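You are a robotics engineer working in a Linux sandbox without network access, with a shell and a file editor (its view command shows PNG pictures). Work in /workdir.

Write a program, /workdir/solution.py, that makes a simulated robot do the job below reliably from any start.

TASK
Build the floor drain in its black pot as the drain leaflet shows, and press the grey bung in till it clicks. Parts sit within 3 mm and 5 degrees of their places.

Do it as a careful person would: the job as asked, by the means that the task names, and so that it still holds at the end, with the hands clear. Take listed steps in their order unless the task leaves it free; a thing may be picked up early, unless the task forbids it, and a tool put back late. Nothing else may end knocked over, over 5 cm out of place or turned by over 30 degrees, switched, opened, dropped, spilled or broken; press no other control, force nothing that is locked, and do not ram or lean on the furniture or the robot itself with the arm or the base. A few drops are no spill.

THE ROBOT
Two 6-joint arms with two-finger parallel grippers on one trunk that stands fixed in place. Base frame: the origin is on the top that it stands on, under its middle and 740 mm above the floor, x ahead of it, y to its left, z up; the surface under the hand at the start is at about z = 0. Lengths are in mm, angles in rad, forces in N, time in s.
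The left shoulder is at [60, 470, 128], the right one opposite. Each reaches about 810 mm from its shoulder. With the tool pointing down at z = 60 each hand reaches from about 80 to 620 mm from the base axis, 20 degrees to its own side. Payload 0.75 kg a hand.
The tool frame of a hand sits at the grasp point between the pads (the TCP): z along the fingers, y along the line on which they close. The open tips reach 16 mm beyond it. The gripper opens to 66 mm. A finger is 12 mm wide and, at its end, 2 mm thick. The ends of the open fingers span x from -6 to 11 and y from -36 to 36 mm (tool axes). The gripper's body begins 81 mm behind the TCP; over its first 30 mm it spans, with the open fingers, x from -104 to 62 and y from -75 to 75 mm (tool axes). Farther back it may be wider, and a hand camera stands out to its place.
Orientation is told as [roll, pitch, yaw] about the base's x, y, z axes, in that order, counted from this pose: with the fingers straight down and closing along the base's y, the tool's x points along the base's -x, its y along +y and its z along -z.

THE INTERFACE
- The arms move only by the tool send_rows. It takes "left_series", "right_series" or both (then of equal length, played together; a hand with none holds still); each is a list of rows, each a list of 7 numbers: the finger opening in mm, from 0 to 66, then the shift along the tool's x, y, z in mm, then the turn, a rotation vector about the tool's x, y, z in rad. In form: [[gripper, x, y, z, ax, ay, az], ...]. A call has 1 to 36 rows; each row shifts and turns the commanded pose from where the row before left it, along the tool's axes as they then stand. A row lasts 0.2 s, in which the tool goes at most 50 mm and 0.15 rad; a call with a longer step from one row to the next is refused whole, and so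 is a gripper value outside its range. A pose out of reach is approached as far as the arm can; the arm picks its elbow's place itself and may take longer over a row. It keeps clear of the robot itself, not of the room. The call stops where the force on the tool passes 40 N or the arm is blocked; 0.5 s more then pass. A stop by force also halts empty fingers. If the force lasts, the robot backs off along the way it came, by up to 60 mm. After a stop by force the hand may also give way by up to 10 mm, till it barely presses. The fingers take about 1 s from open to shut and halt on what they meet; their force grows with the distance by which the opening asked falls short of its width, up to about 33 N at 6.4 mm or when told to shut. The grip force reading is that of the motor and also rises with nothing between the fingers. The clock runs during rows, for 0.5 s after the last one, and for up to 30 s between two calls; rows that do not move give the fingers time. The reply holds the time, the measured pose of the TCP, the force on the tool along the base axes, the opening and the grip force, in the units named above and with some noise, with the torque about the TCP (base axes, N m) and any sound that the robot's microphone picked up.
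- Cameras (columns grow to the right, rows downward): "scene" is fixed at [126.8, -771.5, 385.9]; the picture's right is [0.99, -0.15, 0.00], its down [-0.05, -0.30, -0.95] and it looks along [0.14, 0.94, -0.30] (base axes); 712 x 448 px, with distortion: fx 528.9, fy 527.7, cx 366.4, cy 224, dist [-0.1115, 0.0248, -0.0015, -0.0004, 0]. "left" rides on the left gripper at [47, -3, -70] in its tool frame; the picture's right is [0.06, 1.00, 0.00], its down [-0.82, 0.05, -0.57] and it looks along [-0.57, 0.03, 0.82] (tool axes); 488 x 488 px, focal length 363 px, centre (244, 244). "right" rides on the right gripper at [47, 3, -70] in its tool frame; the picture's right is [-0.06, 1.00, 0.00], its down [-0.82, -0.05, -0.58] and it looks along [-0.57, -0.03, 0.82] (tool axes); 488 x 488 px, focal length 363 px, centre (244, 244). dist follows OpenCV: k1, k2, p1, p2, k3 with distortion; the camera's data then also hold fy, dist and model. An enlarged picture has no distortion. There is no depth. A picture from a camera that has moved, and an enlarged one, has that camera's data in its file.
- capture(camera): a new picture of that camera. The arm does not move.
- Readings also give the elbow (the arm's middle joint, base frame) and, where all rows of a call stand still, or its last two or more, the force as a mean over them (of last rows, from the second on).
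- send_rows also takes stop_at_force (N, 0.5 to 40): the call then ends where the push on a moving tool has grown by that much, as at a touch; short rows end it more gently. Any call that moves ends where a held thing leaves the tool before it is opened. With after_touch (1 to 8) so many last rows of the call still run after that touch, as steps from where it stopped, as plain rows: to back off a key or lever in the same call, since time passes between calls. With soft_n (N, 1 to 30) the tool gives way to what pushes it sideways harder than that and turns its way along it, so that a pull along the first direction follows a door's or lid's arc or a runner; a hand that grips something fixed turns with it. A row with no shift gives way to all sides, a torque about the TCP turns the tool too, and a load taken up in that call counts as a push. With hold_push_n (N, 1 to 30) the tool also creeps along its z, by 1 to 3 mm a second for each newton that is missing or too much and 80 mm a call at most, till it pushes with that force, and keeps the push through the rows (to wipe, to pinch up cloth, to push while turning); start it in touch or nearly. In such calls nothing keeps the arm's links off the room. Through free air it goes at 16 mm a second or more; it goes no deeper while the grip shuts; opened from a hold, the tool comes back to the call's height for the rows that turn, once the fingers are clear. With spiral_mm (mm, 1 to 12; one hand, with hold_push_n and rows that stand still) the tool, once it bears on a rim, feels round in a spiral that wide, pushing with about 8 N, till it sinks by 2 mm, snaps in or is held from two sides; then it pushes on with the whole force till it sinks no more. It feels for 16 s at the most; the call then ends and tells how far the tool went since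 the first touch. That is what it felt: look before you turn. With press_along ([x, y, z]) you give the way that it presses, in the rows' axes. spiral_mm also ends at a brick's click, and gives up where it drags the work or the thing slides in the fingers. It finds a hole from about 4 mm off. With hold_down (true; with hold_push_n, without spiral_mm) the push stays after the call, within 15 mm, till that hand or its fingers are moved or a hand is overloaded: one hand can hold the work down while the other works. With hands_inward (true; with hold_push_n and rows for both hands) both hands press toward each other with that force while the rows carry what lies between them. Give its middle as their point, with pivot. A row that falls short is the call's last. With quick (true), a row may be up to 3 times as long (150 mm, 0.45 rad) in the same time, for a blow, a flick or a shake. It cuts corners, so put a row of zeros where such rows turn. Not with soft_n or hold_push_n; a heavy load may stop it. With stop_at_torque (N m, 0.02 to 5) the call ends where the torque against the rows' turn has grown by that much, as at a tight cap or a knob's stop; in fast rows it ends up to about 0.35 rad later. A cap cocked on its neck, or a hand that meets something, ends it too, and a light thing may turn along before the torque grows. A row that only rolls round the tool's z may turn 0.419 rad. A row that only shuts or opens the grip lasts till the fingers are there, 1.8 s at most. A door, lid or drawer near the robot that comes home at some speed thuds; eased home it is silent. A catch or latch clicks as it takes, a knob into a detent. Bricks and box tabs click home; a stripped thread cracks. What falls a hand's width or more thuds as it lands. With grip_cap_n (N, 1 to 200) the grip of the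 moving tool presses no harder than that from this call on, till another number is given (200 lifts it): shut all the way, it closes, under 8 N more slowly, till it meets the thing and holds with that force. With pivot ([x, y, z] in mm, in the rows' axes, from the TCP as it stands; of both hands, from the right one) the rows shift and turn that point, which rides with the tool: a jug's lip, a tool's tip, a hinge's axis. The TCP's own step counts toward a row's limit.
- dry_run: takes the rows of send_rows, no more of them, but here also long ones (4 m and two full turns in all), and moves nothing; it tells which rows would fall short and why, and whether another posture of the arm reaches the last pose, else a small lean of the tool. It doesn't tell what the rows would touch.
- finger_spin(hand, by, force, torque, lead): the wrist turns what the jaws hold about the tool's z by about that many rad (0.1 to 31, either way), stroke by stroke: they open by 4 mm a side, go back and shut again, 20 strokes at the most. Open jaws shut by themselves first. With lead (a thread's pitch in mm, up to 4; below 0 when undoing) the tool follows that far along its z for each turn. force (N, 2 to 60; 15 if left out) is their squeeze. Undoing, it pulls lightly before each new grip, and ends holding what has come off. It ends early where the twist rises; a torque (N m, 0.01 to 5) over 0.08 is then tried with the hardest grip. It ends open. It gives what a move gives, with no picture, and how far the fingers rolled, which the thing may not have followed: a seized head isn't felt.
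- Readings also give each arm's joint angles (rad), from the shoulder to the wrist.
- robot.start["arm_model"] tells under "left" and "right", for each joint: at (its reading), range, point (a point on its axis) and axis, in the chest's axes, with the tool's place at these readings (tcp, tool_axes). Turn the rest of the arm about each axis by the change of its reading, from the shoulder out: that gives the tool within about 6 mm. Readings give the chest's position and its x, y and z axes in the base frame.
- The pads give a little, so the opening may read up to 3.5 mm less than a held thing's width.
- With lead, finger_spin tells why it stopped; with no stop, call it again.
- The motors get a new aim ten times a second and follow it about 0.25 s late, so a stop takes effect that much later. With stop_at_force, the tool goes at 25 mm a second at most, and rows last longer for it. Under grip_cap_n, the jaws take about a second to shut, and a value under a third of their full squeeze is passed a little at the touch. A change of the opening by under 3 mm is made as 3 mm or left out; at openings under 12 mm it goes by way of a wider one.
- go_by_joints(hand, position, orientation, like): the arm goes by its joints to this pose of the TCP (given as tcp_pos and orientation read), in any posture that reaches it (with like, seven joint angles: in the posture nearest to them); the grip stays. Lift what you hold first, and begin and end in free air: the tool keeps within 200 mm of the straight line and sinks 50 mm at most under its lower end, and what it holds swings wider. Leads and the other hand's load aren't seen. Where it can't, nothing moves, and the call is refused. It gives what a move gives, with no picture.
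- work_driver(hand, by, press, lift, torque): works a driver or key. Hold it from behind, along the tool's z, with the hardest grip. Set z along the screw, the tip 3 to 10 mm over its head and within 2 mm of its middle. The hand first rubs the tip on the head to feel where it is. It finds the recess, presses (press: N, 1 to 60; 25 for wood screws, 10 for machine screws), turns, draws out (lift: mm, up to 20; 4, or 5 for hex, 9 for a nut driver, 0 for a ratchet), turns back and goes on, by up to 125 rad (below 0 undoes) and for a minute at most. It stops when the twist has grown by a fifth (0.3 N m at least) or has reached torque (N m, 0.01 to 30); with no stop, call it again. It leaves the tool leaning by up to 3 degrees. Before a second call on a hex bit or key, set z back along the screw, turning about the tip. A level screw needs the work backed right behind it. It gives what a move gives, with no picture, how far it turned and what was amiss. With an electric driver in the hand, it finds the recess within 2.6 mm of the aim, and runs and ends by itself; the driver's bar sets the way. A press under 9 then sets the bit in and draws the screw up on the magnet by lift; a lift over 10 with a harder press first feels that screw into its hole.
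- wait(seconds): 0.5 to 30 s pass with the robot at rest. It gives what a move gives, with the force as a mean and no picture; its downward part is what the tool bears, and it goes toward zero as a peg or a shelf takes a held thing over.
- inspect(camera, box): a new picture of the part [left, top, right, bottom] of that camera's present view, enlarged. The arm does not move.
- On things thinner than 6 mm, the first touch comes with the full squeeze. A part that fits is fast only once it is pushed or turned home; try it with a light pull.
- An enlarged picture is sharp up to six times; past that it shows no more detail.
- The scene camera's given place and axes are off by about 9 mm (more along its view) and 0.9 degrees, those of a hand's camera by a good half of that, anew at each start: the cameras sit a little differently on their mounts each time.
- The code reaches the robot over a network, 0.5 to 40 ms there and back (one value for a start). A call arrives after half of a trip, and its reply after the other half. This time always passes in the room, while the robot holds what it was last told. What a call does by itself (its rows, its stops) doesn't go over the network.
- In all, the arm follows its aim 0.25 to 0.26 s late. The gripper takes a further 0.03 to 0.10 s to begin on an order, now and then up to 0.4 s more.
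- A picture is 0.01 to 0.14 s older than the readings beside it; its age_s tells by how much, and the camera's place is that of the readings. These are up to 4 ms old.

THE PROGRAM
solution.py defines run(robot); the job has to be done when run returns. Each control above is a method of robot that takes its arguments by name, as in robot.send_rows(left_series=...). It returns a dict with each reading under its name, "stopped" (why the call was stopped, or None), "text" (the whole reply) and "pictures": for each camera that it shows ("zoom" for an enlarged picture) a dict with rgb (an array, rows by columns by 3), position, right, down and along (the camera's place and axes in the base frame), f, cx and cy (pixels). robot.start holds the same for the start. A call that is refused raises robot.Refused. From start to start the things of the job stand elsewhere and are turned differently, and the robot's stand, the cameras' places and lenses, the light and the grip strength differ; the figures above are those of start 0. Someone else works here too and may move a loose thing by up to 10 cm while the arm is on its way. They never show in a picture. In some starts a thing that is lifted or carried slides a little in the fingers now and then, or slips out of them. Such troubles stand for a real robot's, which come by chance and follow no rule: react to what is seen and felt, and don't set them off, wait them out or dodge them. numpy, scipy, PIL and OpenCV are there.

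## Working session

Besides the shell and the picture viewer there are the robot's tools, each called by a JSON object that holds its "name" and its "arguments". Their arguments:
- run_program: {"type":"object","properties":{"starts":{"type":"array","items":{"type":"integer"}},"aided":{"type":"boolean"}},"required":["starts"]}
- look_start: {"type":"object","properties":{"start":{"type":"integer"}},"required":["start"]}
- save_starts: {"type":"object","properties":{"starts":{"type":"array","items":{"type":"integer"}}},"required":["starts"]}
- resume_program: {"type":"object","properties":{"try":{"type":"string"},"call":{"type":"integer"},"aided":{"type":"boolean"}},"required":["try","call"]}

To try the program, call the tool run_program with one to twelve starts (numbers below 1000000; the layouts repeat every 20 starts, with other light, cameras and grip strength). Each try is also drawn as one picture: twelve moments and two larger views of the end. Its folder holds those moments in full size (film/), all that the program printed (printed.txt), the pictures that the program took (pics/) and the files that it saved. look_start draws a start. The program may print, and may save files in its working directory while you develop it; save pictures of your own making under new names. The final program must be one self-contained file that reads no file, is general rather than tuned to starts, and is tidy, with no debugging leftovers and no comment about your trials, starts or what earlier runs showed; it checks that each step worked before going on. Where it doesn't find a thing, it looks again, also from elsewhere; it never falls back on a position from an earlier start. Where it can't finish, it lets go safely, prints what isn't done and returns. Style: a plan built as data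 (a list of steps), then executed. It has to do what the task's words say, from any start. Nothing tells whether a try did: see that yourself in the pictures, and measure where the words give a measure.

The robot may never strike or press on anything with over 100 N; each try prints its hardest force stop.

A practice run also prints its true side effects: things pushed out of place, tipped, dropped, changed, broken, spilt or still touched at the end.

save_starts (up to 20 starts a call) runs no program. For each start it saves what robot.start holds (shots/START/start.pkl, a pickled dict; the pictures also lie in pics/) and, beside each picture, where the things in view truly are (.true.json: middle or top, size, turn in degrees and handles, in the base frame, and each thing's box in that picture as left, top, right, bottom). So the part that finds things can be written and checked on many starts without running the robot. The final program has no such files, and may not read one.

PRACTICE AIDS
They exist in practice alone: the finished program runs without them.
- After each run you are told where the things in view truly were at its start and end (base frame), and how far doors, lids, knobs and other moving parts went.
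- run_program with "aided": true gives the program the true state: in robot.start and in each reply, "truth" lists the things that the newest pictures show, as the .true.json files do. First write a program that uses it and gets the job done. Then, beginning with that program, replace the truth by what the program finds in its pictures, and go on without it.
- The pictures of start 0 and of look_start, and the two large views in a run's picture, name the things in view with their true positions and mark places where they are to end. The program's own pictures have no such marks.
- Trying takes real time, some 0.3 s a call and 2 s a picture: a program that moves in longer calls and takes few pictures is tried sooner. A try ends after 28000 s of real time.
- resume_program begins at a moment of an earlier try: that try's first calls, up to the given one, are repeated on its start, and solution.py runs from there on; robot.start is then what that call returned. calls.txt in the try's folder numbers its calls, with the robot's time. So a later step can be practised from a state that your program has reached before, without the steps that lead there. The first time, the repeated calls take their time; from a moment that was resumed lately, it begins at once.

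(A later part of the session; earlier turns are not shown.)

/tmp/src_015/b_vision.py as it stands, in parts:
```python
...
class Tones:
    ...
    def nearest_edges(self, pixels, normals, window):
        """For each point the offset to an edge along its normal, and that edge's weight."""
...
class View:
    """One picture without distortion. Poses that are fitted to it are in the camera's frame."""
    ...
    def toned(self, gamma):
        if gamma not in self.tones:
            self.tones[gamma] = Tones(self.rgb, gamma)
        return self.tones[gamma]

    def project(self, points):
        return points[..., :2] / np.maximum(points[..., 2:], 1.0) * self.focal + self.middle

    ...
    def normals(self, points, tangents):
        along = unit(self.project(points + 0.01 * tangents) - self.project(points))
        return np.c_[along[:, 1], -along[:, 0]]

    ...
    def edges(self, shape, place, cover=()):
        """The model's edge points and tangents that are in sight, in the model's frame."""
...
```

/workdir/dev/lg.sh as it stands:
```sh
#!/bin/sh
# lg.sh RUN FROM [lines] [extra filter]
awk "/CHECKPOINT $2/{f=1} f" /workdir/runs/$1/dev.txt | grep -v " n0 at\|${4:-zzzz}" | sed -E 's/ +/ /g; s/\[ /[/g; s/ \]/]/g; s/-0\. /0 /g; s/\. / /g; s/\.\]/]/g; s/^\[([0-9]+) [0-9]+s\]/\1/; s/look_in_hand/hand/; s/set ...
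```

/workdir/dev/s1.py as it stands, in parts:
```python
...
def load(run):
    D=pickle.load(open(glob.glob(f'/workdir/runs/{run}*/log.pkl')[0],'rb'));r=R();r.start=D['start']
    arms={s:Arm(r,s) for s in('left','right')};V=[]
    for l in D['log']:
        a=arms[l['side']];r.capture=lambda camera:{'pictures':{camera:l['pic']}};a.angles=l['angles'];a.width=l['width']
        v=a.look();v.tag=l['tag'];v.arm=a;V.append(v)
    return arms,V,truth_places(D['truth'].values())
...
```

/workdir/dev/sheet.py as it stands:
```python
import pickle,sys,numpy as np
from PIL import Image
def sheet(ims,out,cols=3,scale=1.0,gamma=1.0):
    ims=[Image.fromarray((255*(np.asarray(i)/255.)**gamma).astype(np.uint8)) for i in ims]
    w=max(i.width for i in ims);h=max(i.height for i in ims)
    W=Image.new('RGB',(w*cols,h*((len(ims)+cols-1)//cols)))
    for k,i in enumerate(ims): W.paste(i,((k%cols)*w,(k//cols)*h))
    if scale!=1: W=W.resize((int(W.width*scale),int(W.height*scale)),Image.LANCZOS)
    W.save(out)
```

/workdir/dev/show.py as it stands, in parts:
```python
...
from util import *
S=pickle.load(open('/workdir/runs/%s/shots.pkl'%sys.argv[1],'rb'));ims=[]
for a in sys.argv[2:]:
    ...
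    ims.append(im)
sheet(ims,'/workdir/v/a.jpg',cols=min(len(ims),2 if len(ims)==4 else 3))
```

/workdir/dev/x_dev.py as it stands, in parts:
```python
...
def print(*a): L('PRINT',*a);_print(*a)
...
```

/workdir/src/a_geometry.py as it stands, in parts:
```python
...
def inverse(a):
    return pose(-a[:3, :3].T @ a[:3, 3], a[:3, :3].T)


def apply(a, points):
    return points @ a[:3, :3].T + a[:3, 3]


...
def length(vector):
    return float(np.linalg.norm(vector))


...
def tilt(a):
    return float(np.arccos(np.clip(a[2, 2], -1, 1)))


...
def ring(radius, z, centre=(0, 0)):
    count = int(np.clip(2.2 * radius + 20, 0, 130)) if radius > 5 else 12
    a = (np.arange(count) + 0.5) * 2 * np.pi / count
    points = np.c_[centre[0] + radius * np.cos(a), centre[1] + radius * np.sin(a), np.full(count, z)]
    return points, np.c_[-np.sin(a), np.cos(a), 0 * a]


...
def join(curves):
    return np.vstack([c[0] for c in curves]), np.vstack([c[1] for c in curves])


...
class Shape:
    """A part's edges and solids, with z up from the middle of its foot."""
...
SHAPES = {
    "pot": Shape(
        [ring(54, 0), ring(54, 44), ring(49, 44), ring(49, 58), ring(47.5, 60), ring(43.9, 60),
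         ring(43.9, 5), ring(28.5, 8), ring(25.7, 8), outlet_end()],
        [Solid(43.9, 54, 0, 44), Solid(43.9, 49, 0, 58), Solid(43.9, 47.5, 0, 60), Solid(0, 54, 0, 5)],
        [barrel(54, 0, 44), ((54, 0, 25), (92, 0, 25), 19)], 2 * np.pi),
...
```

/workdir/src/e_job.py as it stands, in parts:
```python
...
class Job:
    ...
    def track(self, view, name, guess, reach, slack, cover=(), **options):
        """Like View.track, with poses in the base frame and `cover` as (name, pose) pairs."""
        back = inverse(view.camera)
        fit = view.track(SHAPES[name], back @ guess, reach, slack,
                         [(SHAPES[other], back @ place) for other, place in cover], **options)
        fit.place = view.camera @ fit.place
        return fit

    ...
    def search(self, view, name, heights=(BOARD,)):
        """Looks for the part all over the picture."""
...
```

```bash
cd /workdir; dev/lg.sh 016_start6 basket 24; echo; dev/lg.sh 016_start12 basket 20 ; echo; dev/lg.sh 016_start12 grate 60 "cand\|look_in_hand"; echo; dev/lg.sh 016_start9 bung 40 | tail -18
```

```text
172 CHECKPOINT basket real 438
172 STEP basket right lean 0.00
174 see pick basket 0.88 n254 at [197 -210 8.4] tilt 0.3 yaw 0.0 moved [-3.5 3.7 2.8 1.1 0.6 0] T[195, -210, 19] f10.0 y-90.0 t0
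177 see pick basket 0.82 n253 at [197 -210 9.2] tilt 0.2 yaw 0.0 moved [0 0 0.8 -0.1 0 -0] T[195, -210, 19] f10.0 y-90.0 t0
178 fing (19,) w 19.5 moved [-0.2 -0.4 -1.8 -0.1 0 0.3] F [-0.3, 0.0, 1.6]
180 settle 2 [-0.4 0.1 -1.8 -0.1 0.1 0]
181 move right [198.6 -207.1 32.2] [0.4 0.2 -0.1 0.1 -0.1 -0.1] F [0.0, 0.5, 2.6]
181 settle 0 [-0.4 -0.2 0.1 -0.1 0.1 0.1]
182 fing (0, 24) w 0.0 moved [-0.5 -0.5 -0.6 -0.2 0.1 0.1] F [0.6, -0.1, 2.2]
182 PRINT The basket: it is not in the fingers.
184 fing (19,) w 19.0 moved [-0.1 -0.2 -0.3 -0.1 0 0] F [-1.5, -2.4, 1.2]
185 move right [198.4 -207.8 126.7] [0.5 0 1.2 0 0 -0.2] F [0.1, 0.9, -3.3]
186 fing (66.0,) w 65.9 moved [0.2 0.5 0.6 0.1 0.1 -0] F [0.1, 2.1, -2.7]
188 cand basket 0.89 n253 [263.3 -194.6 6.6] True [134.2 10.6 0.6] T[260, -195, 19] f10.0 y-92.0 t0
190 see confirm basket 0.87 n253 at [262.5 -194.4 6.5] tilt 0.5 yaw -0.0 moved [-0.8 0.2 -0.1 0.1 0.4 0] T[260, -195, 19] f10.0 y-92.0 t0
190 STEP basket right lean 0.00
192 see pick basket 0.87 n254 at [262.1 -194.9 8.5] tilt 0.2 yaw -0.0 moved [-0.4 -0.5 2 -0.3 0.1 0] T[260, -195, 19] f10.0 y-92.0 t0
195 see pick basket 0.82 n252 at [261.9 -195.1 9.1] tilt 0.2 yaw -0.0 moved [-0.2 -0.2 0.7 0 -0.1 -0] T[260, -195, 19] f10.0 y-92.0 t0
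196 fing (19,) w 18.6 moved [0.1 -0.6 -1.5 -0.2 0.2 0.5] F [-0.7, -1.4, 1.0]
200 settle 4 [0.6 0.7 0.2 -0.2 -0.6 -0.1]
201 move right [263.5 -192.2 32.1] [0.6 -0.8 -0.1 -0.1 -0.1 0.1] F [0.0, 0.6, 2.4]
201 settle 0 [-0.7 0.8 0.1 0.1 0.1 -0.1]
202 fing (0, 24) w 7.7 moved [-0.5 -0.5 -1.5 -0.1 0.1 0] F [0.8, 1.6, 8.7]
204 see hand basket 0.87 n134 at [263 -195.4 54.4] tilt 0.1 yaw -30.1 moved [0.8 -0.2 0.5 0 0.1 0] T[261, -196, 64] f55.0 y-92.0 t0

191 CHECKPOINT basket real 472
191 STEP basket right lean 0.00
193 see pick basket 0.87 n254 at [195 -209 10.1] tilt 0.2 yaw 0.0 moved [-2.3 2.9 4 0.6 0.4 -0] T[195, -210, 19] f10.0 y-90.0 t0
196 see pick basket 0.78 n253 at [194.9 -208.7 10.4] tilt 0.1 yaw 0.0 moved [-0.1 0.3 0.4 -0.1 -0.1 -0] T[195, -210, 19] f10.0 y-90.0 t0
197 fing (19,) w 18.7 moved [0.1 -0.7 -1.8 0.1 -0.1 -0] F [0.2, 0.4, 1.5]
199 settle 2 [0 -0.9 -1.6 -0.1 0 0]
200 move right [196.5 -205.9 33.4] [-0.3 0.6 -0.2 0 -0.1 0] F [-0.1, 1.2, 2.7]
200 settle 0 [0.3 -0.6 0.2 0 0.1 -0]
201 fing (0, 24) w 0.0 moved [-0.1 -0.5 -1 -0.1 0.1 -0] F [-0.5, -0.1, 1.7]
201 PRINT The basket: it is not in the fingers.
203 fing (19,) w 18.9 moved [0 0 -0.4 0.1 -0.1 -0] F [0.2, 1.7, 1.5]
204 move right [196 -205.9 128.3] [-0.9 -1.2 0.1 0 -0.2 -0.2] F [1.0, -0.5, -4.3]
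205 fing (66.0,) w 65.9 moved [0.3 0.7 2.1 0.1 -0.1 0] F [-0.3, -0.4, -4.0]
207 cand basket 0.86 n255 [249.1 -229.2 8.5] True [162.3 9.2 0.6] T[248, -230, 19] f10.0 y-91.0 t0
209 see confirm basket 0.86 n254 at [248.8 -228.9 7.5] tilt 0.8 yaw 0.0 moved [-0.3 0.3 -0.9 0.6 0.4 0] T[248, -230, 19] f10.0 y-91.0 t0
209 STEP basket right lean 0.00
211 see pick basket 0.87 n253 at [248.4 -229.5 9.8] tilt 0.2 yaw 0.0 moved [-0.4 -0.6 2.3 -0.7 0.2 0] T[248, -230, 19] f10.0 y-91.0 t0
214 see pick basket 0.79 n251 at [248.2 -229.2 10.1] tilt 0.2 yaw 0.0 moved [-0.2 0.3 0.3 -0.2 -0.2 -0] T[248, -230, 19] f10.0 y-91.0 t0
215 fing (19,) w 19.3 moved [0 -0.5 -1.2 -0.2 0.1 -0] F [-0.1, -0.1, 1.5]
217 settle 2 [-0.4 0.1 -1.6 0.2 0.2 -0.1]

242 CHECKPOINT grate real 595
242 STEP grate right lean 0.00
244 see pick grate 0.75 n882 at [356.6 -133.9 18.2] tilt 0.3 yaw -23.0 moved [0.6 -1 0.3 -0.6 0 0.4] T[356, -133, 26] f18.0 y-23.0 t0
247 see pick grate 0.79 n749 at [356.4 -133.5 18] tilt 0.3 yaw -23.0 moved [-0.2 0.4 -0.2 0 0 -0] T[356, -133, 26] f18.0 y-23.0 t0
248 fing (60,) w 60.1 moved [0.6 -1.4 -3.1 -0.7 0 -0.1] F [-0.3, -1.0, 1.1]
252 settle 4 [0.8 0.5 -0.5 0.1 0.2 -0.1]
253 move right [357.7 -130.5 40.5] [-1.4 0 0.5 -0.1 0.2 0.1] F [1.1, 1.7, 2.6]
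254 settle 1 [1.2 -0.1 1.1 0 -0.3 0.1]
255 fing (0, 200) w 47.7 moved [0.6 -0.6 -0.2 -0.3 -0.2 0] F [-1.2, -2.4, 5.1]
261 see look_again frame 0.56 n42 at [256.4 49 59.6] tilt 0.0 yaw 0.6 moved [-4.4 0.6 3.4 0 0 0.1] T[260, 49, 74] f56.0 y-89.0 t0
267 settle 5 [-0.4 0.5 -1.1 -0.1 -0.1 0]
268 sink 9.1 w 47.7 moved [-1.5 0.3 -4 -0.4 0.3 -0] F [2.9, 5.4, 13.8]
269 proud 4.9 entry 4.2 [-1.2 -0.3 4.5 -0.3 0.3 -0.1]
270 rub 1.5 w 47.7 moved [0.6 1.8 -4.3 -0.3 -0.3 -0.1] F [2.1, 4.6, 9.3]
271 proud 0.9 entry 4.2 [-0.6 1.4 0.6 0.1 0.3 0.1]
272 push 0 w 47.7 moved [0.4 0.5 7.4 0.2 -0.1 0] F [-3.9, -12.7, -6.0]
273 fing (60,) w 59.6 moved [0.3 0.9 -2.5 0.2 -0.2 0] F [3.1, 7.4, 2.0]
274 move right [261 53.1 140.1] [-0.2 -0.3 2.4 0.1 0.1 -0.1] F [-5.1, -12.4, -2.9]
275 fing (66.0,) w 65.5 moved [0.1 0 0.3 0 -0.1 0] F [-2.5, -4.8, -1.7]
277 see look_at_seat grate 0.73 n860 at [261.7 50 90.1] tilt 1.9 yaw 0.6 moved [0.9 1.6 2.1 1.9 0.2 0.1] T[260, 50, 98] f88.0 y1.0 t2
277 HOME grate False [0.9 1.6 2.1] tilt 1.9 yaw 0.1
277 PRINT The grate: it is not home.
277 HOME grate False [0.9 1.6 2.1] tilt 1.9 yaw 0.1
277 STEP grate left lean 0.00
280 see pick grate 0.74 n880 at [261.3 51.2 90.3] tilt 2.2 yaw 0.4 moved [-0.3 1.2 0.2 0.3 -0.2 -0.2] T[260, 50, 98] f88.0 y1.0 t2
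282 see pick grate 0.79 n742 at [261.2 51.1 91] tilt 2.3 yaw 0.4 moved [-0.2 -0.1 0.7 0.1 0.1 -0.1] T[260, 50, 98] f88.0 y1.0 t2
283 fing (60,) w 59.8 moved [-0.4 -0.5 -2.4 -0.1 0.1 -0] F [0.9, -0.7, 1.9]
285 settle 2 [-0.1 0.9 -0.9 0 0.1 0.1]
286 move left [261.2 47.8 113.5] [-0.6 0.5 -0.1 -0.1 -0.3 -0.1] F [-0.3, 0.0, 1.9]
286 settle 0 [0.6 -0.5 0.1 0.1 0.3 0.1]
287 fing (0, 200) w 47.7 moved [0.4 0.2 -0.2 0.1 0 -0.1] F [0.4, -1.6, 11.8]
288 move left [261 48.5 158.2] [0.4 0.2 -6.8 1 0.4 0] F [-0.3, -0.2, -6.2]
290 move left [260.7 46.3 130.9] [-0.1 -0.1 -6.3 0.6 0.3 -0.2] F [4.1, -9.0, -1.3]
292 see look_again frame 0.83 n15 at [261.3 44.1 60] tilt 0.1 yaw 0.5 moved [0.5 -4.3 3.7 -0.1 0 -0] T[260, 49, 74] f56.0 y-89.0 t0
294 settle 1 [-0.3 0.2 -1.7 0.1 0.1 0.1]
295 sink 9.7 w 47.7 moved [0 0.7 -6 0.6 0.1 -0] F [-0.7, 1.2, 7.0]
296 proud 4.7 entry 4.2 [0.2 0.4 3 -1.7 0 -0.2]
297 rub 1.5 w 47.7 moved [-0.3 0.2 -1.9 0.3 0.4 0.1] F [-3.3, 4.1, 3.1]
298 proud 1.3 entry 4.2 [-0.2 1 1.1 0.1 0.1 -0.2]
299 push 0 w 47.7 moved [0 0.4 0 0.2 0 -0.1] F [1.1, -0.3, -3.3]
300 fing (60,) w 59.6 moved [0.1 -0.2 0.5 -0.1 0 -0] F [-0.9, 0.5, -1.1]
301 move left [260.8 47.3 140.1] [0.1 0 2.7 -0.1 -0.1 -0] F [0.4, -0.4, -4.1]
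302 fing (66.0,) w 65.5 moved [0.1 0 2.1 -0.2 -0.1 0] F [1.8, -3.1, -1.5]
304 see look_at_seat grate 0.74 n823 at [259.7 49.7 88.4] tilt 0.3 yaw 0.4 moved [-1 1.3 0.3 0.1 0.3 -0.2] T[259, 49, 96] f88.0 y1.0 t0
304 HOME grate True [-1 1.3 0.3] tilt 0.3 yaw -0.2
304 CHECKPOINT bung real 781
304 STEP bung right lean 0.00
307 see pick bung 0.76 n289 at [233.9 -300.6 2.5] tilt 0.6 yaw 0.0 moved [0.3 2.3 -2.8 1.3 -0.4 0] T[235, -300, 15] f0.0 y-16.0 t0
310 see pick bung 0.64 n285 at [234.2 -299.8 1.6] tilt 0.3 yaw 0.0 moved [0.3 0.9 -0.9 0.3 0.1 -0] T[235, -300, 15] f0.0 y-16.0 t0
311 fing (28,) w 27.5 moved [-0.6 -0.5 -1 -0.1 0.1 -0] F [0.0, 0.4, 2.3]
313 settle 2 [-0.3 -0.8 -1.8 -0.2 0.1 0.1]
314 move right [236.7 -297.7 32.6] [0.9 0.9 -1 0.1 -0.2 -0.2] F [0.6, 1.5, 3.9]
314 settle 0 [-0.9 -0.9 1 -0.1 0.2 0.2]
315 fing (0, 200) w 14.7 moved [-0.1 -0.2 -0.2 0 0 0.1] F [1.5, 1.0, 11.1]
321 see look_again grate 0.79 n470 at [260.2 48.9 88.8] tilt 0.1 yaw 0.7 moved [0.4 -0.8 0.4 -0.1 -0.2 0.3] T[259, 49, 96] f88.0 y1.0 t0
323 settle 1 [-0.5 0 0.8 0.2 0 -0]
324 sink 7.2 w 14.7 moved [-0.6 0.4 -5.6 -0.3 0.3 -0] F [-4.1, -10.4, 2.9]
325 proud 6.8 entry 10.0 [-0.3 0.3 6.6 -0.4 0.3 0]
326 push 14 w 14.7 moved [0 0 0 0 0 0] F [-1.5, -3.6, 7.0]
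327 push 19 w 14.7 moved [0.2 -0.3 -1.2 -0.1 0.2 -0.1] F [-2.8, -5.5, 8.6]

265 settle 2 [-0.2 -0.6 0.6 -0.2 0.1 -0]
266 sink 7.4 w 14.6 moved [-0.3 0.2 -4.9 -0.3 0 -0] F [-1.4, -6.8, 3.2]
267 see hand bung 0.75 n172 at [215.5 -2 102.3] tilt 2.0 yaw -18.6 moved [-0.3 -0.6 0.1 -1.8 0.8 -0] T[211, 0, 116] f100.0 y91.0 t2
267 proud 8.4 entry 10.0 [-0.4 0 7.6 -1.9 0.7 -0]
268 push 14 w 14.6 moved [0 0.3 -0.9 -0.1 0 -0] F [1.8, 4.9, 9.6]
269 push 19 w 14.6 moved [0 -0.1 -0.7 0 0 0] F [-0.1, -2.6, 7.6]
270 push 24 w 14.6 moved [0.2 -0.2 -0.7 -0.1 0 0] F [1.8, 5.3, 15.2]
271 push 29 w 14.6 moved [0 0 -0.5 -0.1 0 -0] F [1.0, 3.6, 17.6]
272 text heard: snap {'heard': 'snap'}
272 push 34 w 14.6 moved [-0.2 -0.1 -3.4 -0.3 0 0.1] F [0.2, 1.4, 20.1]
273 push 0 w 14.6 moved [0 -0.2 0 0 0.1 -0] F [0.2, 0.0, -3.9]
274 fing (28,) w 27.5 moved [0.2 0 0.2 0 -0.1 0] F [-0.2, 1.2, 0.0]
275 move right [216.4 1 160.1] [-1 0.2 -0.5 -0.2 0.1 -0] F [-0.8, -1.4, -3.1]
276 fing (66.0,) w 65.6 moved [0.3 0.3 0.6 0 -0.2 0] F [0.7, -0.2, -2.5]
278 see look_at_seat bung 0.68 n287 at [215.7 -3 95.8] tilt 2.1 yaw -18.6 moved [0.3 -0.8 1.7 -2.1 0.6 -0] T[211, -1, 110] f94.0 y91.0 t2
278 HOME bung True [0.3 -0.8 1.7] tilt 2.1 yaw -20.0
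279 PRINT The drain is built and its bung has clicked in.
279 real 795 s
```

```bash
cd /workdir; cat > dev/stats.py <<'E'
import sys,glob,re,collections,numpy as np
np.set_printoptions(linewidth=200,suppress=True,precision=2)
S=collections.defaultdict(list);H=collections.defaultdict(list);RB=collections.defaultdict(list);P=[]
for d in sorted(sum([glob.glob('/workdir/runs/'+a) for a in sys.argv[1:]],[])):
    part=None;pot=[]
    for l in open(d+'/dev.txt'):
        m=re.search(r'see (\w+) (\w+) ([\d.]+) n(\d+)',l)
        if m and int(m[4]): S[m[1],m[2]].append(float(m[3]))
        m=re.search(r' pot ([\d.]+)$',l)
        if m: pot.append(float(m[1]))
        m=re.search(r'STEP (\w+)',l)
        if m: part=m[1];RB[part].append(0)
        if '  rub ' in l: RB[part][-1]+=1
        m=re.search(r'HOME (\w+) True \[(.*)\] tilt (\S+) yaw (\S+)',l)
        if m: H[m[1]].append([*map(float,m[2].split()),float(m[3]),float(m[4])])
    P.append((min(pot),np.median(pot),sum(p>0.62 for p in pot)))
print('pot',np.array(P).T)
for w in('confirm','pick','look_in_hand','look_at_seat'):
    print(w,' '.join('%s %.2f/%.2f'%(k[1],min(v),np.median(v)) for k,v in S.items() if k[0]==w))
for k,v in H.items():
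    a=np.array(v);print('%-7s'%k,'xy max %.1f'%np.linalg.norm(a[:,:2],axis=1).max(),'z %.1f..%.1f'%(a[:,2].min(),a[:,2].max()),'tilt %.1f'%a[:,3].max(),'yaw %.1f'%np.abs(a[:,4]).max() if k in('frame','grate') else '','rubs',np.bincount(RB[k]))
E
python dev/stats.py '016*'
```

```text
pot [[ 0.73  0.68  0.69  0.61  0.73  0.58  0.73  0.72]
 [ 0.77  0.75  0.78  0.7   0.78  0.69  0.78  0.78]
 [14.   14.   14.   13.   14.   12.   14.   14.  ]]
confirm grate 0.62/0.73 tube 0.70/0.78 collar 0.59/0.69 basket 0.70/0.85 cup 0.77/0.86 frame 0.68/0.74 bung 0.38/0.67
pick cup 0.03/0.80 collar 0.67/0.77 frame 0.66/0.74 tube 0.70/0.82 basket 0.71/0.86 grate 0.69/0.76 bung 0.51/0.67
look_in_hand cup 0.62/0.73 collar 0.39/0.60 frame 0.66/0.76 tube 0.69/0.81 basket 0.68/0.86 grate 0.73/0.80 bung 0.37/0.62
look_at_seat cup 0.62/0.71 collar 0.57/0.69 frame 0.63/0.72 tube 0.73/0.80 basket 0.67/0.79 grate 0.67/0.76 bung 0.62/0.67
cup     xy max 1.1 z -0.3..1.0 tilt 0.3  rubs [9]
collar  xy max 1.4 z -2.4..-1.0 tilt 0.7  rubs [8]
frame   xy max 1.9 z -1.5..-0.4 tilt 0.6 yaw 0.4 rubs [8 1]
tube    xy max 0.8 z -0.6..-0.0 tilt 0.2  rubs [4 4]
basket  xy max 1.5 z -1.4..-0.8 tilt 0.7  rubs [10]
grate   xy max 1.6 z -0.1..0.7 tilt 0.8 yaw 0.3 rubs [2 5 2]
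bung    xy max 2.1 z 0.1..1.7 tilt 2.1  rubs [6 2]
```

```bash
cd /workdir; python - <<'E'
import glob,re,collections
R=collections.defaultdict(list)
for d in sorted(glob.glob('runs/01[56]*')):
    for l in open(d+'/dev.txt'):
        m=re.search(r'STEP (\w+)',l)
        if m: part=m[1];pushed=False
        m=re.search(r'push 0 w \S+ moved \[(.*?)\]',l)
        if m: R[part].append(float(m[1].split()[2]));pushed=True;continue
        m=re.search(r'set_fingers .* moved \[(.*?)\]',l)
        if m and pushed: R[part+' open'].append(float(m[1].split()[2]));pushed=False
for k,v in R.items(): print(k,sorted(v))
E
dev/lg.sh 016_start12 grate 20 "cand\|pick" | sed -n 8,20p; grep "bung 0.[345]" runs/016*/dev.txt | sed -E 's/ +/ /g' | cut -c9-200
```

```text
cup [-0.1, -0.1, -0.0, -0.0, 0.0, 0.0, -0.0, 0.0, -0.0, 0.2, 0.2, 0.2, 0.3, 0.9, 1.0, 1.6]
cup open [-0.1, 0.1, 0.1, 0.1, 0.1, 0.1, 0.1, 0.1, 0.2, 0.2, 0.2, 0.2, 0.2, 0.3, 0.3, 0.3]
collar [-0.3, -0.2, -0.1, -0.1, 0.0, -0.0, 0.1, 0.1, 0.1, 0.2, 0.2, 0.3, 0.3, 1.3, 2.4]
collar open [-0.7, -0.5, -0.4, 0.0, -0.0, 0.2, 0.2, 0.2, 0.2, 0.2, 0.3, 0.3, 0.5, 0.6, 1.1]
frame [-0.3, -0.3, -0.2, -0.2, -0.1, -0.1, 0.0, 0.0, 0.1, 0.2, 0.2, 0.2, 0.3, 0.3, 1.0]
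frame open [-0.2, -0.1, 0.1, 0.1, 0.2, 0.2, 0.3, 0.3, 0.3, 0.3, 0.4, 0.5, 0.5, 0.6, 0.8]
tube [-0.3, -0.1, -0.1, -0.0, -0.0, 0.0, 0.1, 0.1, 0.3, 0.9, 0.9, 1.0, 2.4, 2.5, 2.6]
tube open [-0.3, -0.0, 0.0, 0.0, 0.1, 0.1, 0.1, 0.2, 0.2, 0.2, 0.2, 0.3, 0.3, 0.4, 0.4]
basket [-1.1, -0.1, -0.1, -0.0, -0.0, 0.1, 0.2, 0.2, 0.2, 0.4, 0.6, 1.3, 1.3, 1.5, 4.8]
basket open [-0.6, -0.1, 0.0, 0.1, 0.2, 0.2, 0.3, 0.3, 0.4, 0.4, 0.6, 1.1, 2.1, 3.4, 3.6]
grate [-0.0, -0.0, 0.0, 0.1, 0.1, 0.2, 0.2, 0.2, 0.2, 0.3, 0.4, 0.5, 1.5, 2.5, 7.4]
grate open [-2.5, -1.8, -1.2, 0.1, 0.1, 0.1, 0.2, 0.2, 0.3, 0.3, 0.3, 0.4, 0.4, 0.5, 0.5]
bung [-0.0, 0.0, -0.0, 0.1, 0.1, 0.1, 0.1, 0.2, 0.2, 0.3, 0.3, 1.4, 1.5, 2.6]
bung open [-0.5, -0.2, 0.0, 0.0, -0.0, 0.1, 0.1, 0.1, 0.2, 0.2, 0.2, 0.2, 0.2, 0.3]
257 see hand grate 0.77 n589 at [355.4 -134.7 59.1] tilt 0.9 yaw -23.0 moved [0.1 1 0.2 -0.1 0 0] T[355, -134, 67] f58.0 y-23.0 t1
261 see hand grate 0.76 n589 at [262.1 47.6 107.5] tilt 0.1 yaw 0.7 moved [0 0 0 0 0.1 0] T[260, 47, 115] f106.0 y1.0 t0
261 see look_again frame 0.56 n42 at [256.4 49 59.6] tilt 0.0 yaw 0.6 moved [-4.4 0.6 3.4 0 0 0.1] T[260, 49, 74] f56.0 y-89.0 t0
267 settle 5 [-0.4 0.5 -1.1 -0.1 -0.1 0]
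268 sink 9.1 w 47.7 moved [-1.5 0.3 -4 -0.4 0.3 -0] F [2.9, 5.4, 13.8]
269 see hand grate 0.78 n589 at [259.8 47.3 92.6] tilt 0.4 yaw 0.5 moved [0 0 0.1 0 0 -0] T[259, 47, 100] f91.0 y1.0 t0
269 proud 4.9 entry 4.2 [-1.2 -0.3 4.5 -0.3 0.3 -0.1]
270 rub 1.5 w 47.7 moved [0.6 1.8 -4.3 -0.3 -0.3 -0.1] F [2.1, 4.6, 9.3]
271 see hand grate 0.80 n588 at [260.4 49.1 88.7] tilt 0.2 yaw 0.7 moved [-0.1 0.1 0.4 0.6 0.3 0.2] T[259, 49, 96] f88.0 y1.0 t0
271 proud 0.9 entry 4.2 [-0.6 1.4 0.6 0.1 0.3 0.1]
272 push 0 w 47.7 moved [0.4 0.5 7.4 0.2 -0.1 0] F [-3.9, -12.7, -6.0]
273 fing (60,) w 59.6 moved [0.3 0.9 -2.5 0.2 -0.2 0] F [3.1, 7.4, 2.0]
274 move right [261 53.1 140.1] [-0.2 -0.3 2.4 0.1 0.1 -0.1] F [-5.1, -12.4, -2.9]
_start11/dev.txt:[47 116s] cand bung 0.57 n299 [ 243.2 -262.6 9.5] False [62. 30.8 5.8] T[439, -271, 25] f10.0 y121.0 t0
_start11/dev.txt:[51 131s] cand bung 0.47 n298 [163.2 -69.2 6.9] False [ 37.3 -19. 3. ] T[439, -271, 25] f10.0 y121.0 t0
_start11/dev.txt:[57 147s] cand bung 0.48 n135 [525.9 199.6 10.8] False [67.5 1.4 0.8] T[439, -271, 25] f10.0 y121.0 t0
_start11/dev.txt:[57 147s] cand bung 0.50 n81 [519.7 180.7 15.1] False [ 3.7 0. 22. ] T[439, -271, 25] f10.0 y121.0 t0
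_start11/dev.txt:[60 154s] cand bung 0.56 n52 [524.4 18.9 12.7] False [ 3.7 0. 22. ] T[439, -271, 25] f10.0 y121.0 t0
_start11/dev.txt:[60 154s] cand bung 0.47 n224 [561. 183. 4.4] False [138.3 1.6 0.7] T[439, -271, 25] f10.0 y121.0 t0
_start11/dev.txt:[62 159s] cand bung 0.53 n308 [162.3 -12.6 8.7] False [ 48. -15.6 2.1] T[439, -271, 25] f10.0 y121.0 t0
_start11/dev.txt:[272 500s] see pick bung 0.55 n286 at [ 436.2 -271.4 9.6] tilt 0.2 yaw 0.3 moved [-0. -0. 0.3 0. -0.2 -0. ] T[439, -271, 25] f10.0 y121.0 t0
_start12/dev.txt:[49 113s] cand bung 0.52 n318 [152. 114. 9.3] False [78.3 -5.5 -0.1] T[235, -300, 15] f0.0 y-16.0 t0
_start12/dev.txt:[53 122s] cand bung 0.53 n109 [ 219.7 -141.6 8.7] False [82.7 1.4 0.8] T[235, -300, 15] f0.0 y-16.0 t0
_start12/dev.txt:[53 122s] cand bung 0.56 n301 [157.2 117.1 45.9] False [ 47.7 -16.2 2.5] T[235, -300, 15] f0.0 y-16.0 t0
_start12/dev.txt:[53 122s] cand bung 0.52 n291 [157.2 116.4 -0.4] False [74.3 -7.6 0.2] T[235, -300, 15] f0.0 y-16.0 t0
_start12/dev.txt:[55 127s] cand bung 0.52 n138 [156.4 116.1 8.2] False [ 47.8 -10.3 2.6] T[235, -300, 15] f0.0 y-16.0 t0
_start12/dev.txt:[55 127s] cand bung 0.56 n301 [543. 102.7 9.5] True [128.7 1.1 0.4] T[235, -300, 15] f0.0 y-16.0 t0
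_start12/dev.txt:[57 131s] see confirm bung 0.45 n303 at [526. 105. 12.2] tilt 3.6 yaw -0.0 moved [-17. 2.3 2.7 -1.2 1.4 0. ] T[235, -300, 15] f0.0 y-16.0 t0
_start12/dev.txt:[59 136s] cand bung 0.48 n177 [516.4 188. 7.4] False [145. 1.3 0.6] T[235, -300, 15] f0.0 y-16.0 t0
_start12/dev.txt:[59 136s] cand bung 0.49 n59 [139.4 249.8 5.4] False [110.3 0.8 0.8] T[235, -300, 15] f0.0 y-16.0 t0
_start12/dev.txt:[62 144s] cand bung 0.58 n170 [ 195. -210.9 16.4] False [96.7 10.4 0.2] T[235, -300, 15] f0.0 y-16.0 t0
_start12/dev.txt:[62 144s] cand bung 0.49 n107 [506.4 61. 14.6] False [84.7 0.4 0.8] T[235, -300, 15] f0.0 y-16.0 t0
_start12/dev.txt:[62 144s] cand bung 0.54 n118 [507.8 216.2 10.8] False [149.3 0.9 0.7] T[235, -300, 15] f0.0 y-16.0 t0
_start12/dev.txt:[321 552s] see look_in_hand bung 0.56 n178 at [261.1 48.9 117.2] tilt 0.2 yaw 0.4 moved [ 0. 0. -0.1 0.1 0. 0. ] T[259, 49, 131] f116.0 y35.0 t0
_start12/dev.txt:[325 558s] see look_in_hand bung 0.56 n178 at [260.1 48.4 101.4] tilt 0.6 yaw 0.4 moved [-0. 0. -0. 0.1 -0. -0. ] T[259, 49, 115] f100.0 y35.0 t0
_start13/dev.txt:[251 430s] see look_in_hand bung 0.58 n175 at [ 228.9 -275.9 58.1] tilt 0.4 yaw -30.0 moved [-0.8 -0.4 -0.1 -0.1 0.2 -0. ] T[231, -276, 71] f56.0 y-132.0 t0
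_start3/dev.txt:[49 113s] cand bung 0.47 n297 [ 91.8 113.9 5.4] False [49.3 -9.9 -0.2] T[304, -280, 25] f10.0 y104.0 t0
_start3/dev.txt:[49 113s] cand bung 0.51 n297 [ 155.4 -259.2 12.3] False [47.3 32. 7. ] T[304, -280, 25] f10.0 y104.0 t0
_start3/dev.txt:[49 113s] cand bung 0.48 n90 [462.1 -7.7 10.9] False [68.7 0.8 0.9] T[304, -280, 25] f10.0 y104.0 t0
_start3/dev.txt:[49 113s] cand bung 0.46 n298 [ 314. -281.6 6.7] False [74. -0.1 0.6] T[304, -280, 25] f10.0 y104.0 t0
_start3/dev.txt:[51 119s] cand bung 0.51 n300 [105.8 87.8 1.3] False [ 34.7 -19.3 3.3] T[304, -280, 25] f10.0 y104.0 t0
_start3/dev.txt:[51 119s] cand bung 0.48 n290 [104.6 116.2 0.6] False [63.7 -7.6 0.3] T[304, -280, 25] f10.0 y104.0 t0
_start3/dev.txt:[60 147s] cand bung 0.46 n103 [438.8 -64.7 12.9] False [145.2 0.6 0.8] T[304, -280, 25] f10.0 y104.0 t0
_start3/dev.txt:[60 147s] cand bung 0.56 n298 [460.9 163. 14.3] True [169.3 1.2 0.8] T[304, -280, 25] f10.0 y104.0 t0
_start3/dev.txt:[62 150s] see confirm bung 0.44 n295 at [443. 159.9 26. ] tilt 6.9 yaw 0.2 moved [-17.9 -3.1 11.8 3.2 0.5 -0.1] T[304, -280, 25] f10.0 y104.0 t0
_start3/dev.txt:[64 156s] cand bung 0.57 n216 [485. -61.7 15. ] True [51.3 0.4 0.8] T[304, -280, 25] f10.0 y104.0 t0
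_start3/dev.txt:[66 161s] see confirm bung 0.44 n296 at [475.7 -62.9 24.9] tilt 14.9 yaw -1.6 moved [-9.3 -1.3 9.9 -0.3 -2.9 -0.6] T[304, -280, 25] f10.0 y104.0 t0
_start4/dev.txt:[47 115s] cand bung 0.53 n302 [196.7 154. 9.3] False [36. -9.3 0.2] T[334, -235, 25] f10.0 y87.0 t0
_start5/dev.txt:[47 112s] cand bung 0.49 n310 [129.3 118.1 6.2] False [83.7 -4.2 -0.5] T[368, -227, 25] f10.0 y46.0 t0
_start5/dev.txt:[47 112s] cand bung 0.52 n299 [ 370.6 -229.1 4.3] False [88. 0.1 0.2] T[368, -227, 25] f10.0 y46.0 t0
_start5/dev.txt:[47 112s] cand bung 0.54 n299 [ 198.6 -218.3 0.1] False [70. 16.9 1.5] T[368, -227, 25] f10.0 y46.0 t0
_start5/dev.txt:[51 126s] cand bung 0.51 n302 [143.7 93.6 1. ] False [ 43. -18.6 2.7] T[368, -227, 25] f10.0 y46.0 t0
_start5/dev.txt:[51 126s] cand bung 0.52 n84 [ 216.8 -126.3 17.4] False [ 3.7 0. 22. ] T[368, -227, 25] f10.0 y46.0 t0
_start5/dev.txt:[55 136s] cand bung 0.51 n299 [544.1 98. 2.2] False [112.7 1.4 0.5] T[368, -227, 25] f10.0 y46.0 t0
_start5/dev.txt:[55 136s] cand bung 0.55 n84 [137.8 121. 9.3] False [48.3 -9.5 2.1] T[368, -227, 25] f10.0 y46.0 t0
_start5/dev.txt:[55 136s] cand bung 0.45 n198 [549.8 -74. 11.1] False [120.3 1.5 0.4] T[368, -227, 25] f10.0 y46.0 t0
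_start5/dev.txt:[60 148s] cand bung 0.59 n207 [ 372.3 -229.9 4.2] True [93. -0.5 0.2] T[368, -227, 25] f10.0 y46.0 t0
_start5/dev.txt:[247 443s] see pick bung 0.51 n285 at [ 370.6 -225.5 11.1] tilt 0.3 yaw -0.1 moved [-0.6 -0.6 2.7 0.1 -0.1 0. ] T[368, -227, 25] f10.0 y46.0 t0
_start5/dev.txt:[261 460s] see look_in_hand bung 0.50 n172 at [ 370.3 -226. 56.4] tilt 1.2 yaw 39.7 moved [ 0.6 0. 1. -0.9 -0. 0. ] T[368, -227, 70] f55.0 y46.0 t1
_start5/dev.txt:[265 469s] see look_in_hand bung 0.47 n172 at [259.7 52.1 118.5] tilt 0.2 yaw -40.4 moved [-0. -0.1 0.3 0.1 0.1 0. ] T[260, 51, 133] f118.0 y56.0 t1
_start5/dev.txt:[265 469s] see look_in_hand bung 0.47 n171 at [259.6 52.1 118.6] tilt 0.4 yaw -40.4 moved [-0.2 -0.1 0.4 0.2 0.2 -0. ] T[260, 51, 133] f118.0 y56.0 t1
_start5/dev.txt:[275 480s] see look_in_hand bung 0.37 n171 at [261.3 52.5 103.1] tilt 1.0 yaw -40.3 moved [ 0.1 -0. -0.1 0.1 -0.7 -0. ] T[261, 52, 118] f102.0 y56.0 t1
_start5/dev.txt:[275 480s] see look_in_hand bung 0.37 n171 at [261.3 52.4 103.2] tilt 1.1 yaw -40.3 moved [ 0.1 -0. -0. 0.1 -0.8 0. ] T[261, 52, 118] f102.0 y56.0 t1
_start5/dev.txt:[277 484s] see look_in_hand bung 0.40 n172 at [260.3 52.4 100.3] tilt 1.1 yaw -40.2 moved [ 0.1 0.2 -0. 0.5 -0.4 0. ] T[260, 52, 115] f99.0 y56.0 t1
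_start5/dev.txt:[277 484s] see look_in_hand bung 0.38 n172 at [261. 53.4 98.8] tilt 9.2 yaw -40.2 moved [ 0.8 1.2 -1.6 6.8 -5.5 0.1] T[260, 52, 115] f99.0 y56.0 t1
_start6/dev.txt:[45 104s] cand bung 0.52 n69 [480.8 32.1 12.6] False [134.5 2.1 0.7] T[309, -238, 25] f10.0 y175.0 t0
_start9/dev.txt:[45 104s] cand bung 0.48 n160 [202.5 216.5 10.2] False [55. -4.7 -0.3] T[364, -289, 25] f10.0 y40.0 t0
_start9/dev.txt:[45 104s] cand bung 0.49 n303 [ 514.5 -114.8 6.6] False [87.7 1.5 0.8] T[364, -289, 25] f10.0 y40.0 t0
_start9/dev.txt:[45 104s] cand bung 0.53 n160 [ 162.5 -168.6 22.8] False [90.3 1.2 0.6] T[364, -289, 25] f10.0 y40.0 t0
_start9/dev.txt:[49 115s] cand bung 0.53 n134 [ 19.3 -38.8 12.8] False [39.7 0.3 0.9] T[364, -289, 25] f10.0 y40.0 t0
_start9/dev.txt:[49 115s] cand bung 0.52 n292 [216.8 194.1 5.7] False [ 41.7 -16.2 2.4] T[364, -289, 25] f10.0 y40.0 t0
_start9/dev.txt:[49 115s] cand bung 0.56 n191 [491.8 -27.7 3.2] True [109.3 1.6 0.8] T[364, -289, 25] f10.0 y40.0 t0
_start9/dev.txt:[51 124s] see confirm bung 0.38 n297 at [496.4 -15. -3.3] tilt 21.7 yaw 1.1 moved [ 4.6 12.7 -6.6 5.4 -2.3 -1.7] T[364, -289, 25] f10.0 y40.0 t0
_start9/dev.txt:[53 130s] cand bung 0.54 n300 [484. 49.3 9.1] False [77.3 1.6 0.5] T[364, -289, 25] f10.0 y40.0 t0
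_start9/dev.txt:[53 130s] cand bung 0.48 n298 [ 495.3 -132.4 0.9] False [87.7 1.6 0.6] T[364, -289, 25] f10.0 y40.0 t0
_start9/dev.txt:[55 137s] cand bung 0.46 n252 [212.7 185.4 12.7] False [ 32. -18.6 2.4] T[364, -289, 25] f10.0 y40.0 t0
_start9/dev.txt:[60 151s] cand bung 0.51 n298 [206.7 241.3 10.8] False [ 36.7 -17.6 2.8] T[364, -289, 25] f10.0 y40.0 t0
_start9/dev.txt:[60 151s] cand bung 0.51 n297 [455.1 158.5 15.3] False [124.3 1.6 0.6] T[364, -289, 25] f10.0 y40.0 t0
_start9/dev.txt:[60 151s] cand bung 0.56 n296 [484.2 98.2 14.8] True [80. 2.3 0.8] T[364, -289, 25] f10.0 y40.0 t0
_start9/dev.txt:[62 158s] see confirm bung 0.46 n307 at [470.9 106.9 22.2] tilt 12.6 yaw -0.4 moved [-13.3 8.6 7.5 1.1 -11. -0.2] T[364, -289, 25] f10.0 y40.0 t0
_start9/dev.txt:[66 167s] cand bung 0.52 n161 [494.8 22.7 8.9] False [108. 1.7 0.6] T[364, -289, 25] f10.0 y40.0 t0
```

```bash
cd /workdir/dev; cat > crop.py <<'E'
"""crop.py name who RUN... -> crops (plain | overlay) around the part"""
from util import *
name,who=sys.argv[1:3];ims=[]
for r in sys.argv[3:]:
    r,_,k=r.partition(':')
    ss=[s for s in pickle.load(open('/workdir/runs/%s/shots.pkl'%r,'rb')) if s['name']==name and s['who']==who]
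    for s in [ss[int(i)] for i in (k or '0').split(',')]:
        v=View(s['pic']);v.free=np.unpackbits(s['free'])[:v.free.size].reshape(v.free.shape);b=inverse(s['camera'])
        P,T=v.edges(SHAPES[name],b@s['place'],[(SHAPES[c],b@p) for c,p in s['cover']]);q=v.project(apply(b@s['place'],P))
        c=(q.min(0)+q.max(0))/2;h=(q.max(0)-q.min(0)).max()*.6;k=330/(2*h)
        M=np.array([[k,0,165-k*c[0]],[0,k,165-k*c[1]]]);im=cv2.warpAffine((255*(v.rgb/255.)**.8).astype(np.uint8),M,(330,330),flags=cv2.INTER_CUBIC);ov=im.copy()
        n=v.normals(apply(b@s['place'],P),T@(b@s['place'])[:3,:3].T);o,w=v.toned(SHAPES[name].gamma).nearest_edges(q,n,2);met=np.minimum(2*w,1)*np.exp(-(o/.9)**2)
        for a,m in zip(q@M[:,:2].T+M[:,2],met): cv2.circle(ov,tuple(int(x) for x in a*16),20,(int(255*(1-m)),int(255*m),0),-1,cv2.LINE_AA,4)
        cv2.putText(ov,'%s %d %.2f'%(r[-7:],s['n'],s['score']),(5,15),0,.5,(255,255,0),1);ims+=[im,ov]
sheet(ims,'/workdir/v/a.jpg',cols=4)
E
python crop.py bung pick 016_start5:0,1 016_start11:0,1 016_start12:0,1
```

```text
(no output)
```

View /workdir/v/a.jpg

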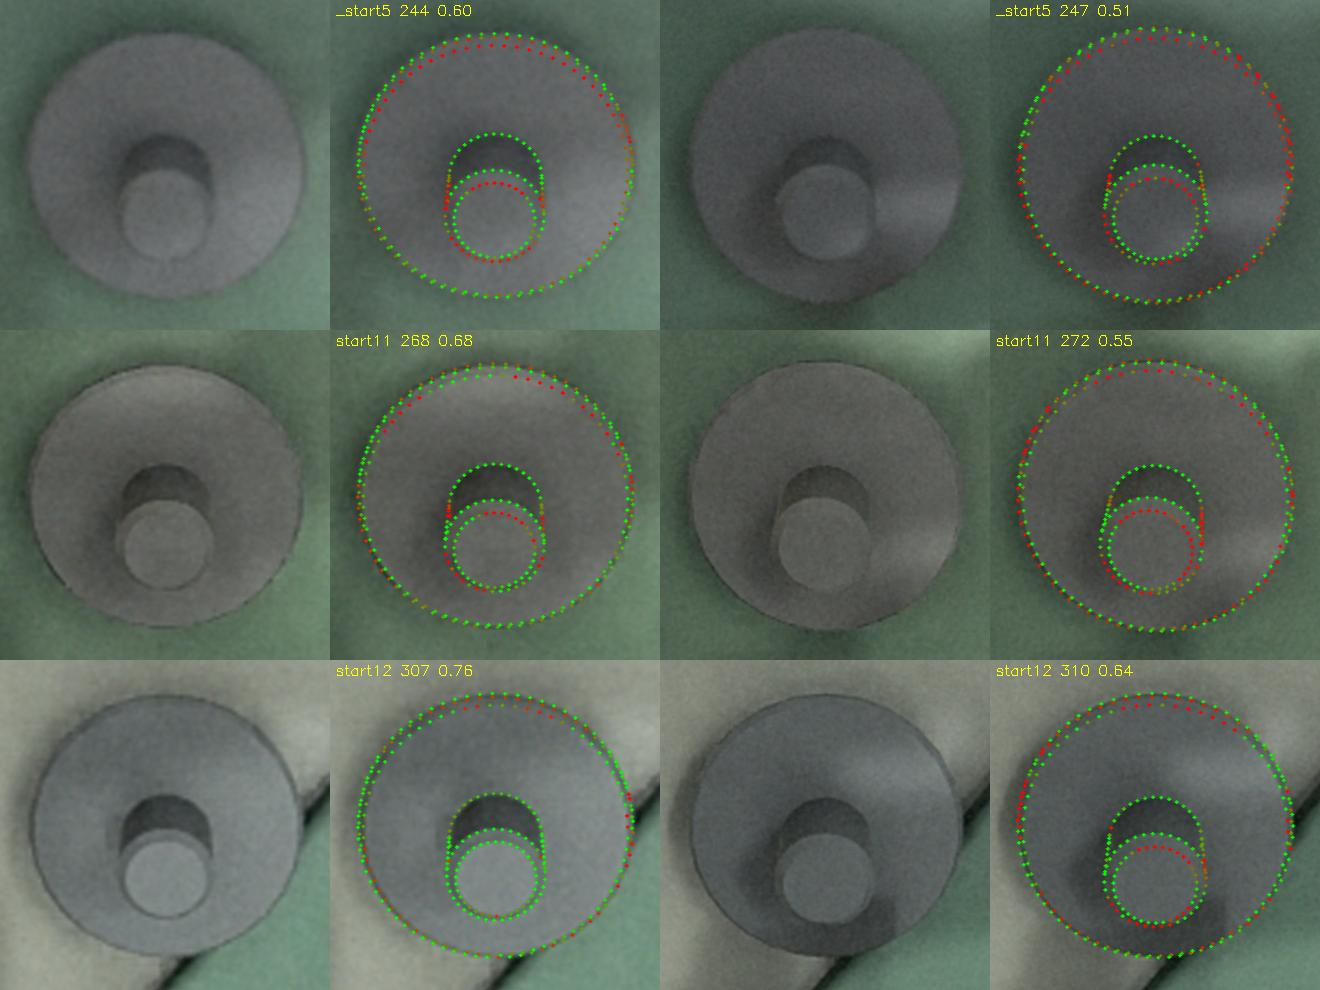

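```bash
cd /workdir/dev; cat > g4.py <<'E'
from util import *
import collections
sol=SHAPES['bung'].solids;bar=SHAPES['bung'].barrels
V={'A':SHAPES['bung'],
 'B':Shape([ring(19,2),ring(23.8,10),ring(23.8,12),ring(8,13),ring(8,28.5)],sol,bar),
 'C':Shape([ring(19,2),ring(23.8,10),ring(23.5,12.3),ring(8,13),ring(7.6,29)],sol,bar),
 'D':Shape([ring(19,2),ring(23.8,10),ring(23.5,12.3),ring(8,13),ring(7.3,29.3)],sol,bar),
 'E':Shape([ring(19,2),ring(23.8,10),ring(23.5,12.3),ring(8,13),ring(7.6,29)],sol,bar,gamma=1.0),
 'F':Shape([ring(19,2),ring(23.8,10),ring(23.2,12.6),ring(8,13),ring(7.6,29)],sol,bar),
}
R=collections.defaultdict(list)
for d in sorted(glob.glob('../runs/016*')):
    for s in pickle.load(open(d+'/shots.pkl','rb')):
        if s['name']!='bung' or s['reach']==12 or s['truth'] is None: continue
        v=View(s['pic']);v.free=np.unpackbits(s['free'])[:v.free.size].reshape(v.free.shape);b=inverse(s['camera']);row=[]
        true=length(s['place'][:2,3]-s['truth']['centre'][:2])<20
        for k,sh in V.items():
            f=v.track(sh,b@s['guess'],s['reach'],s['slack'],[(SHAPES[c],b@p) for c,p in s['cover']],**s['o'])
            p=s['camera']@f.place;row.append((f.score,p[2,3]+15-s['truth']['centre'][2],abs(57.3*tilt(p)-s['truth']['tilt'])))
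        R[s['who'],true].append(row)
for k in sorted(R):
    a=np.array(R[k]);print('%-13s%d n%2d'%(*k,len(a)),'score',a[...,0].mean(0),'min',a[...,0].min(0),'max',a[...,0].max(0));print('      dz',a[...,1].mean(0),'sd',a[...,1].std(0),'tilt',a[...,2].max(0))
E
timeout 570 python g4.py
```

```text
confirm      0 n 5 score [0.43 0.47 0.46 0.46 0.47 0.45] min [0.38 0.44 0.43 0.39 0.43 0.38] max [0.46 0.49 0.51 0.49 0.52 0.5 ]
      dz [8.42 6.13 2.88 3.15 7.17 3.59] sd [10.98  8.48  7.98  6.28 12.65  9.33] tilt [21.69 21.73 15.67 16.8  15.83 23.6 ]
confirm      1 n 8 score [0.7  0.8  0.76 0.75 0.76 0.73] min [0.67 0.74 0.7  0.66 0.69 0.68] max [0.75 0.87 0.84 0.84 0.84 0.78]
      dz [-5.75 -7.31 -6.95 -6.88 -6.07 -5.69] sd [6.26 6.68 6.07 6.01 6.5  6.71] tilt [5.4  3.68 4.02 4.18 3.9  3.81]
look_at_seat 1 n 8 score [0.68 0.71 0.66 0.65 0.65 0.65] min [0.62 0.65 0.59 0.57 0.57 0.59] max [0.75 0.77 0.72 0.71 0.73 0.69]
      dz [0.55 0.18 0.95 1.18 1.03 0.77] sd [0.66 0.62 0.76 0.61 0.73 1.59] tilt [0.55 0.69 1.5  2.57 1.44 2.1 ]
look_in_hand 1 n26 score [0.63 0.66 0.55 0.54 0.56 0.49] min [0.37 0.45 0.45 0.44 0.44 0.38] max [0.76 0.81 0.68 0.66 0.69 0.6 ]
      dz [0.53 0.49 1.14 1.38 1.16 1.21] sd [0.74 0.74 0.99 1.06 1.   1.3 ] tilt [0.76 0.91 2.87 5.05 2.92 2.69]
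pick         1 n16 score [0.66 0.7  0.66 0.63 0.66 0.67] min [0.51 0.52 0.53 0.49 0.53 0.53] max [0.76 0.81 0.82 0.79 0.83 0.77]
      dz [-0.2  -1.74 -2.62 -2.26 -2.54 -1.88] sd [1.64 2.55 2.1  2.43 2.22 2.  ] tilt [0.77 1.62 2.11 3.82 2.17 4.61]
```

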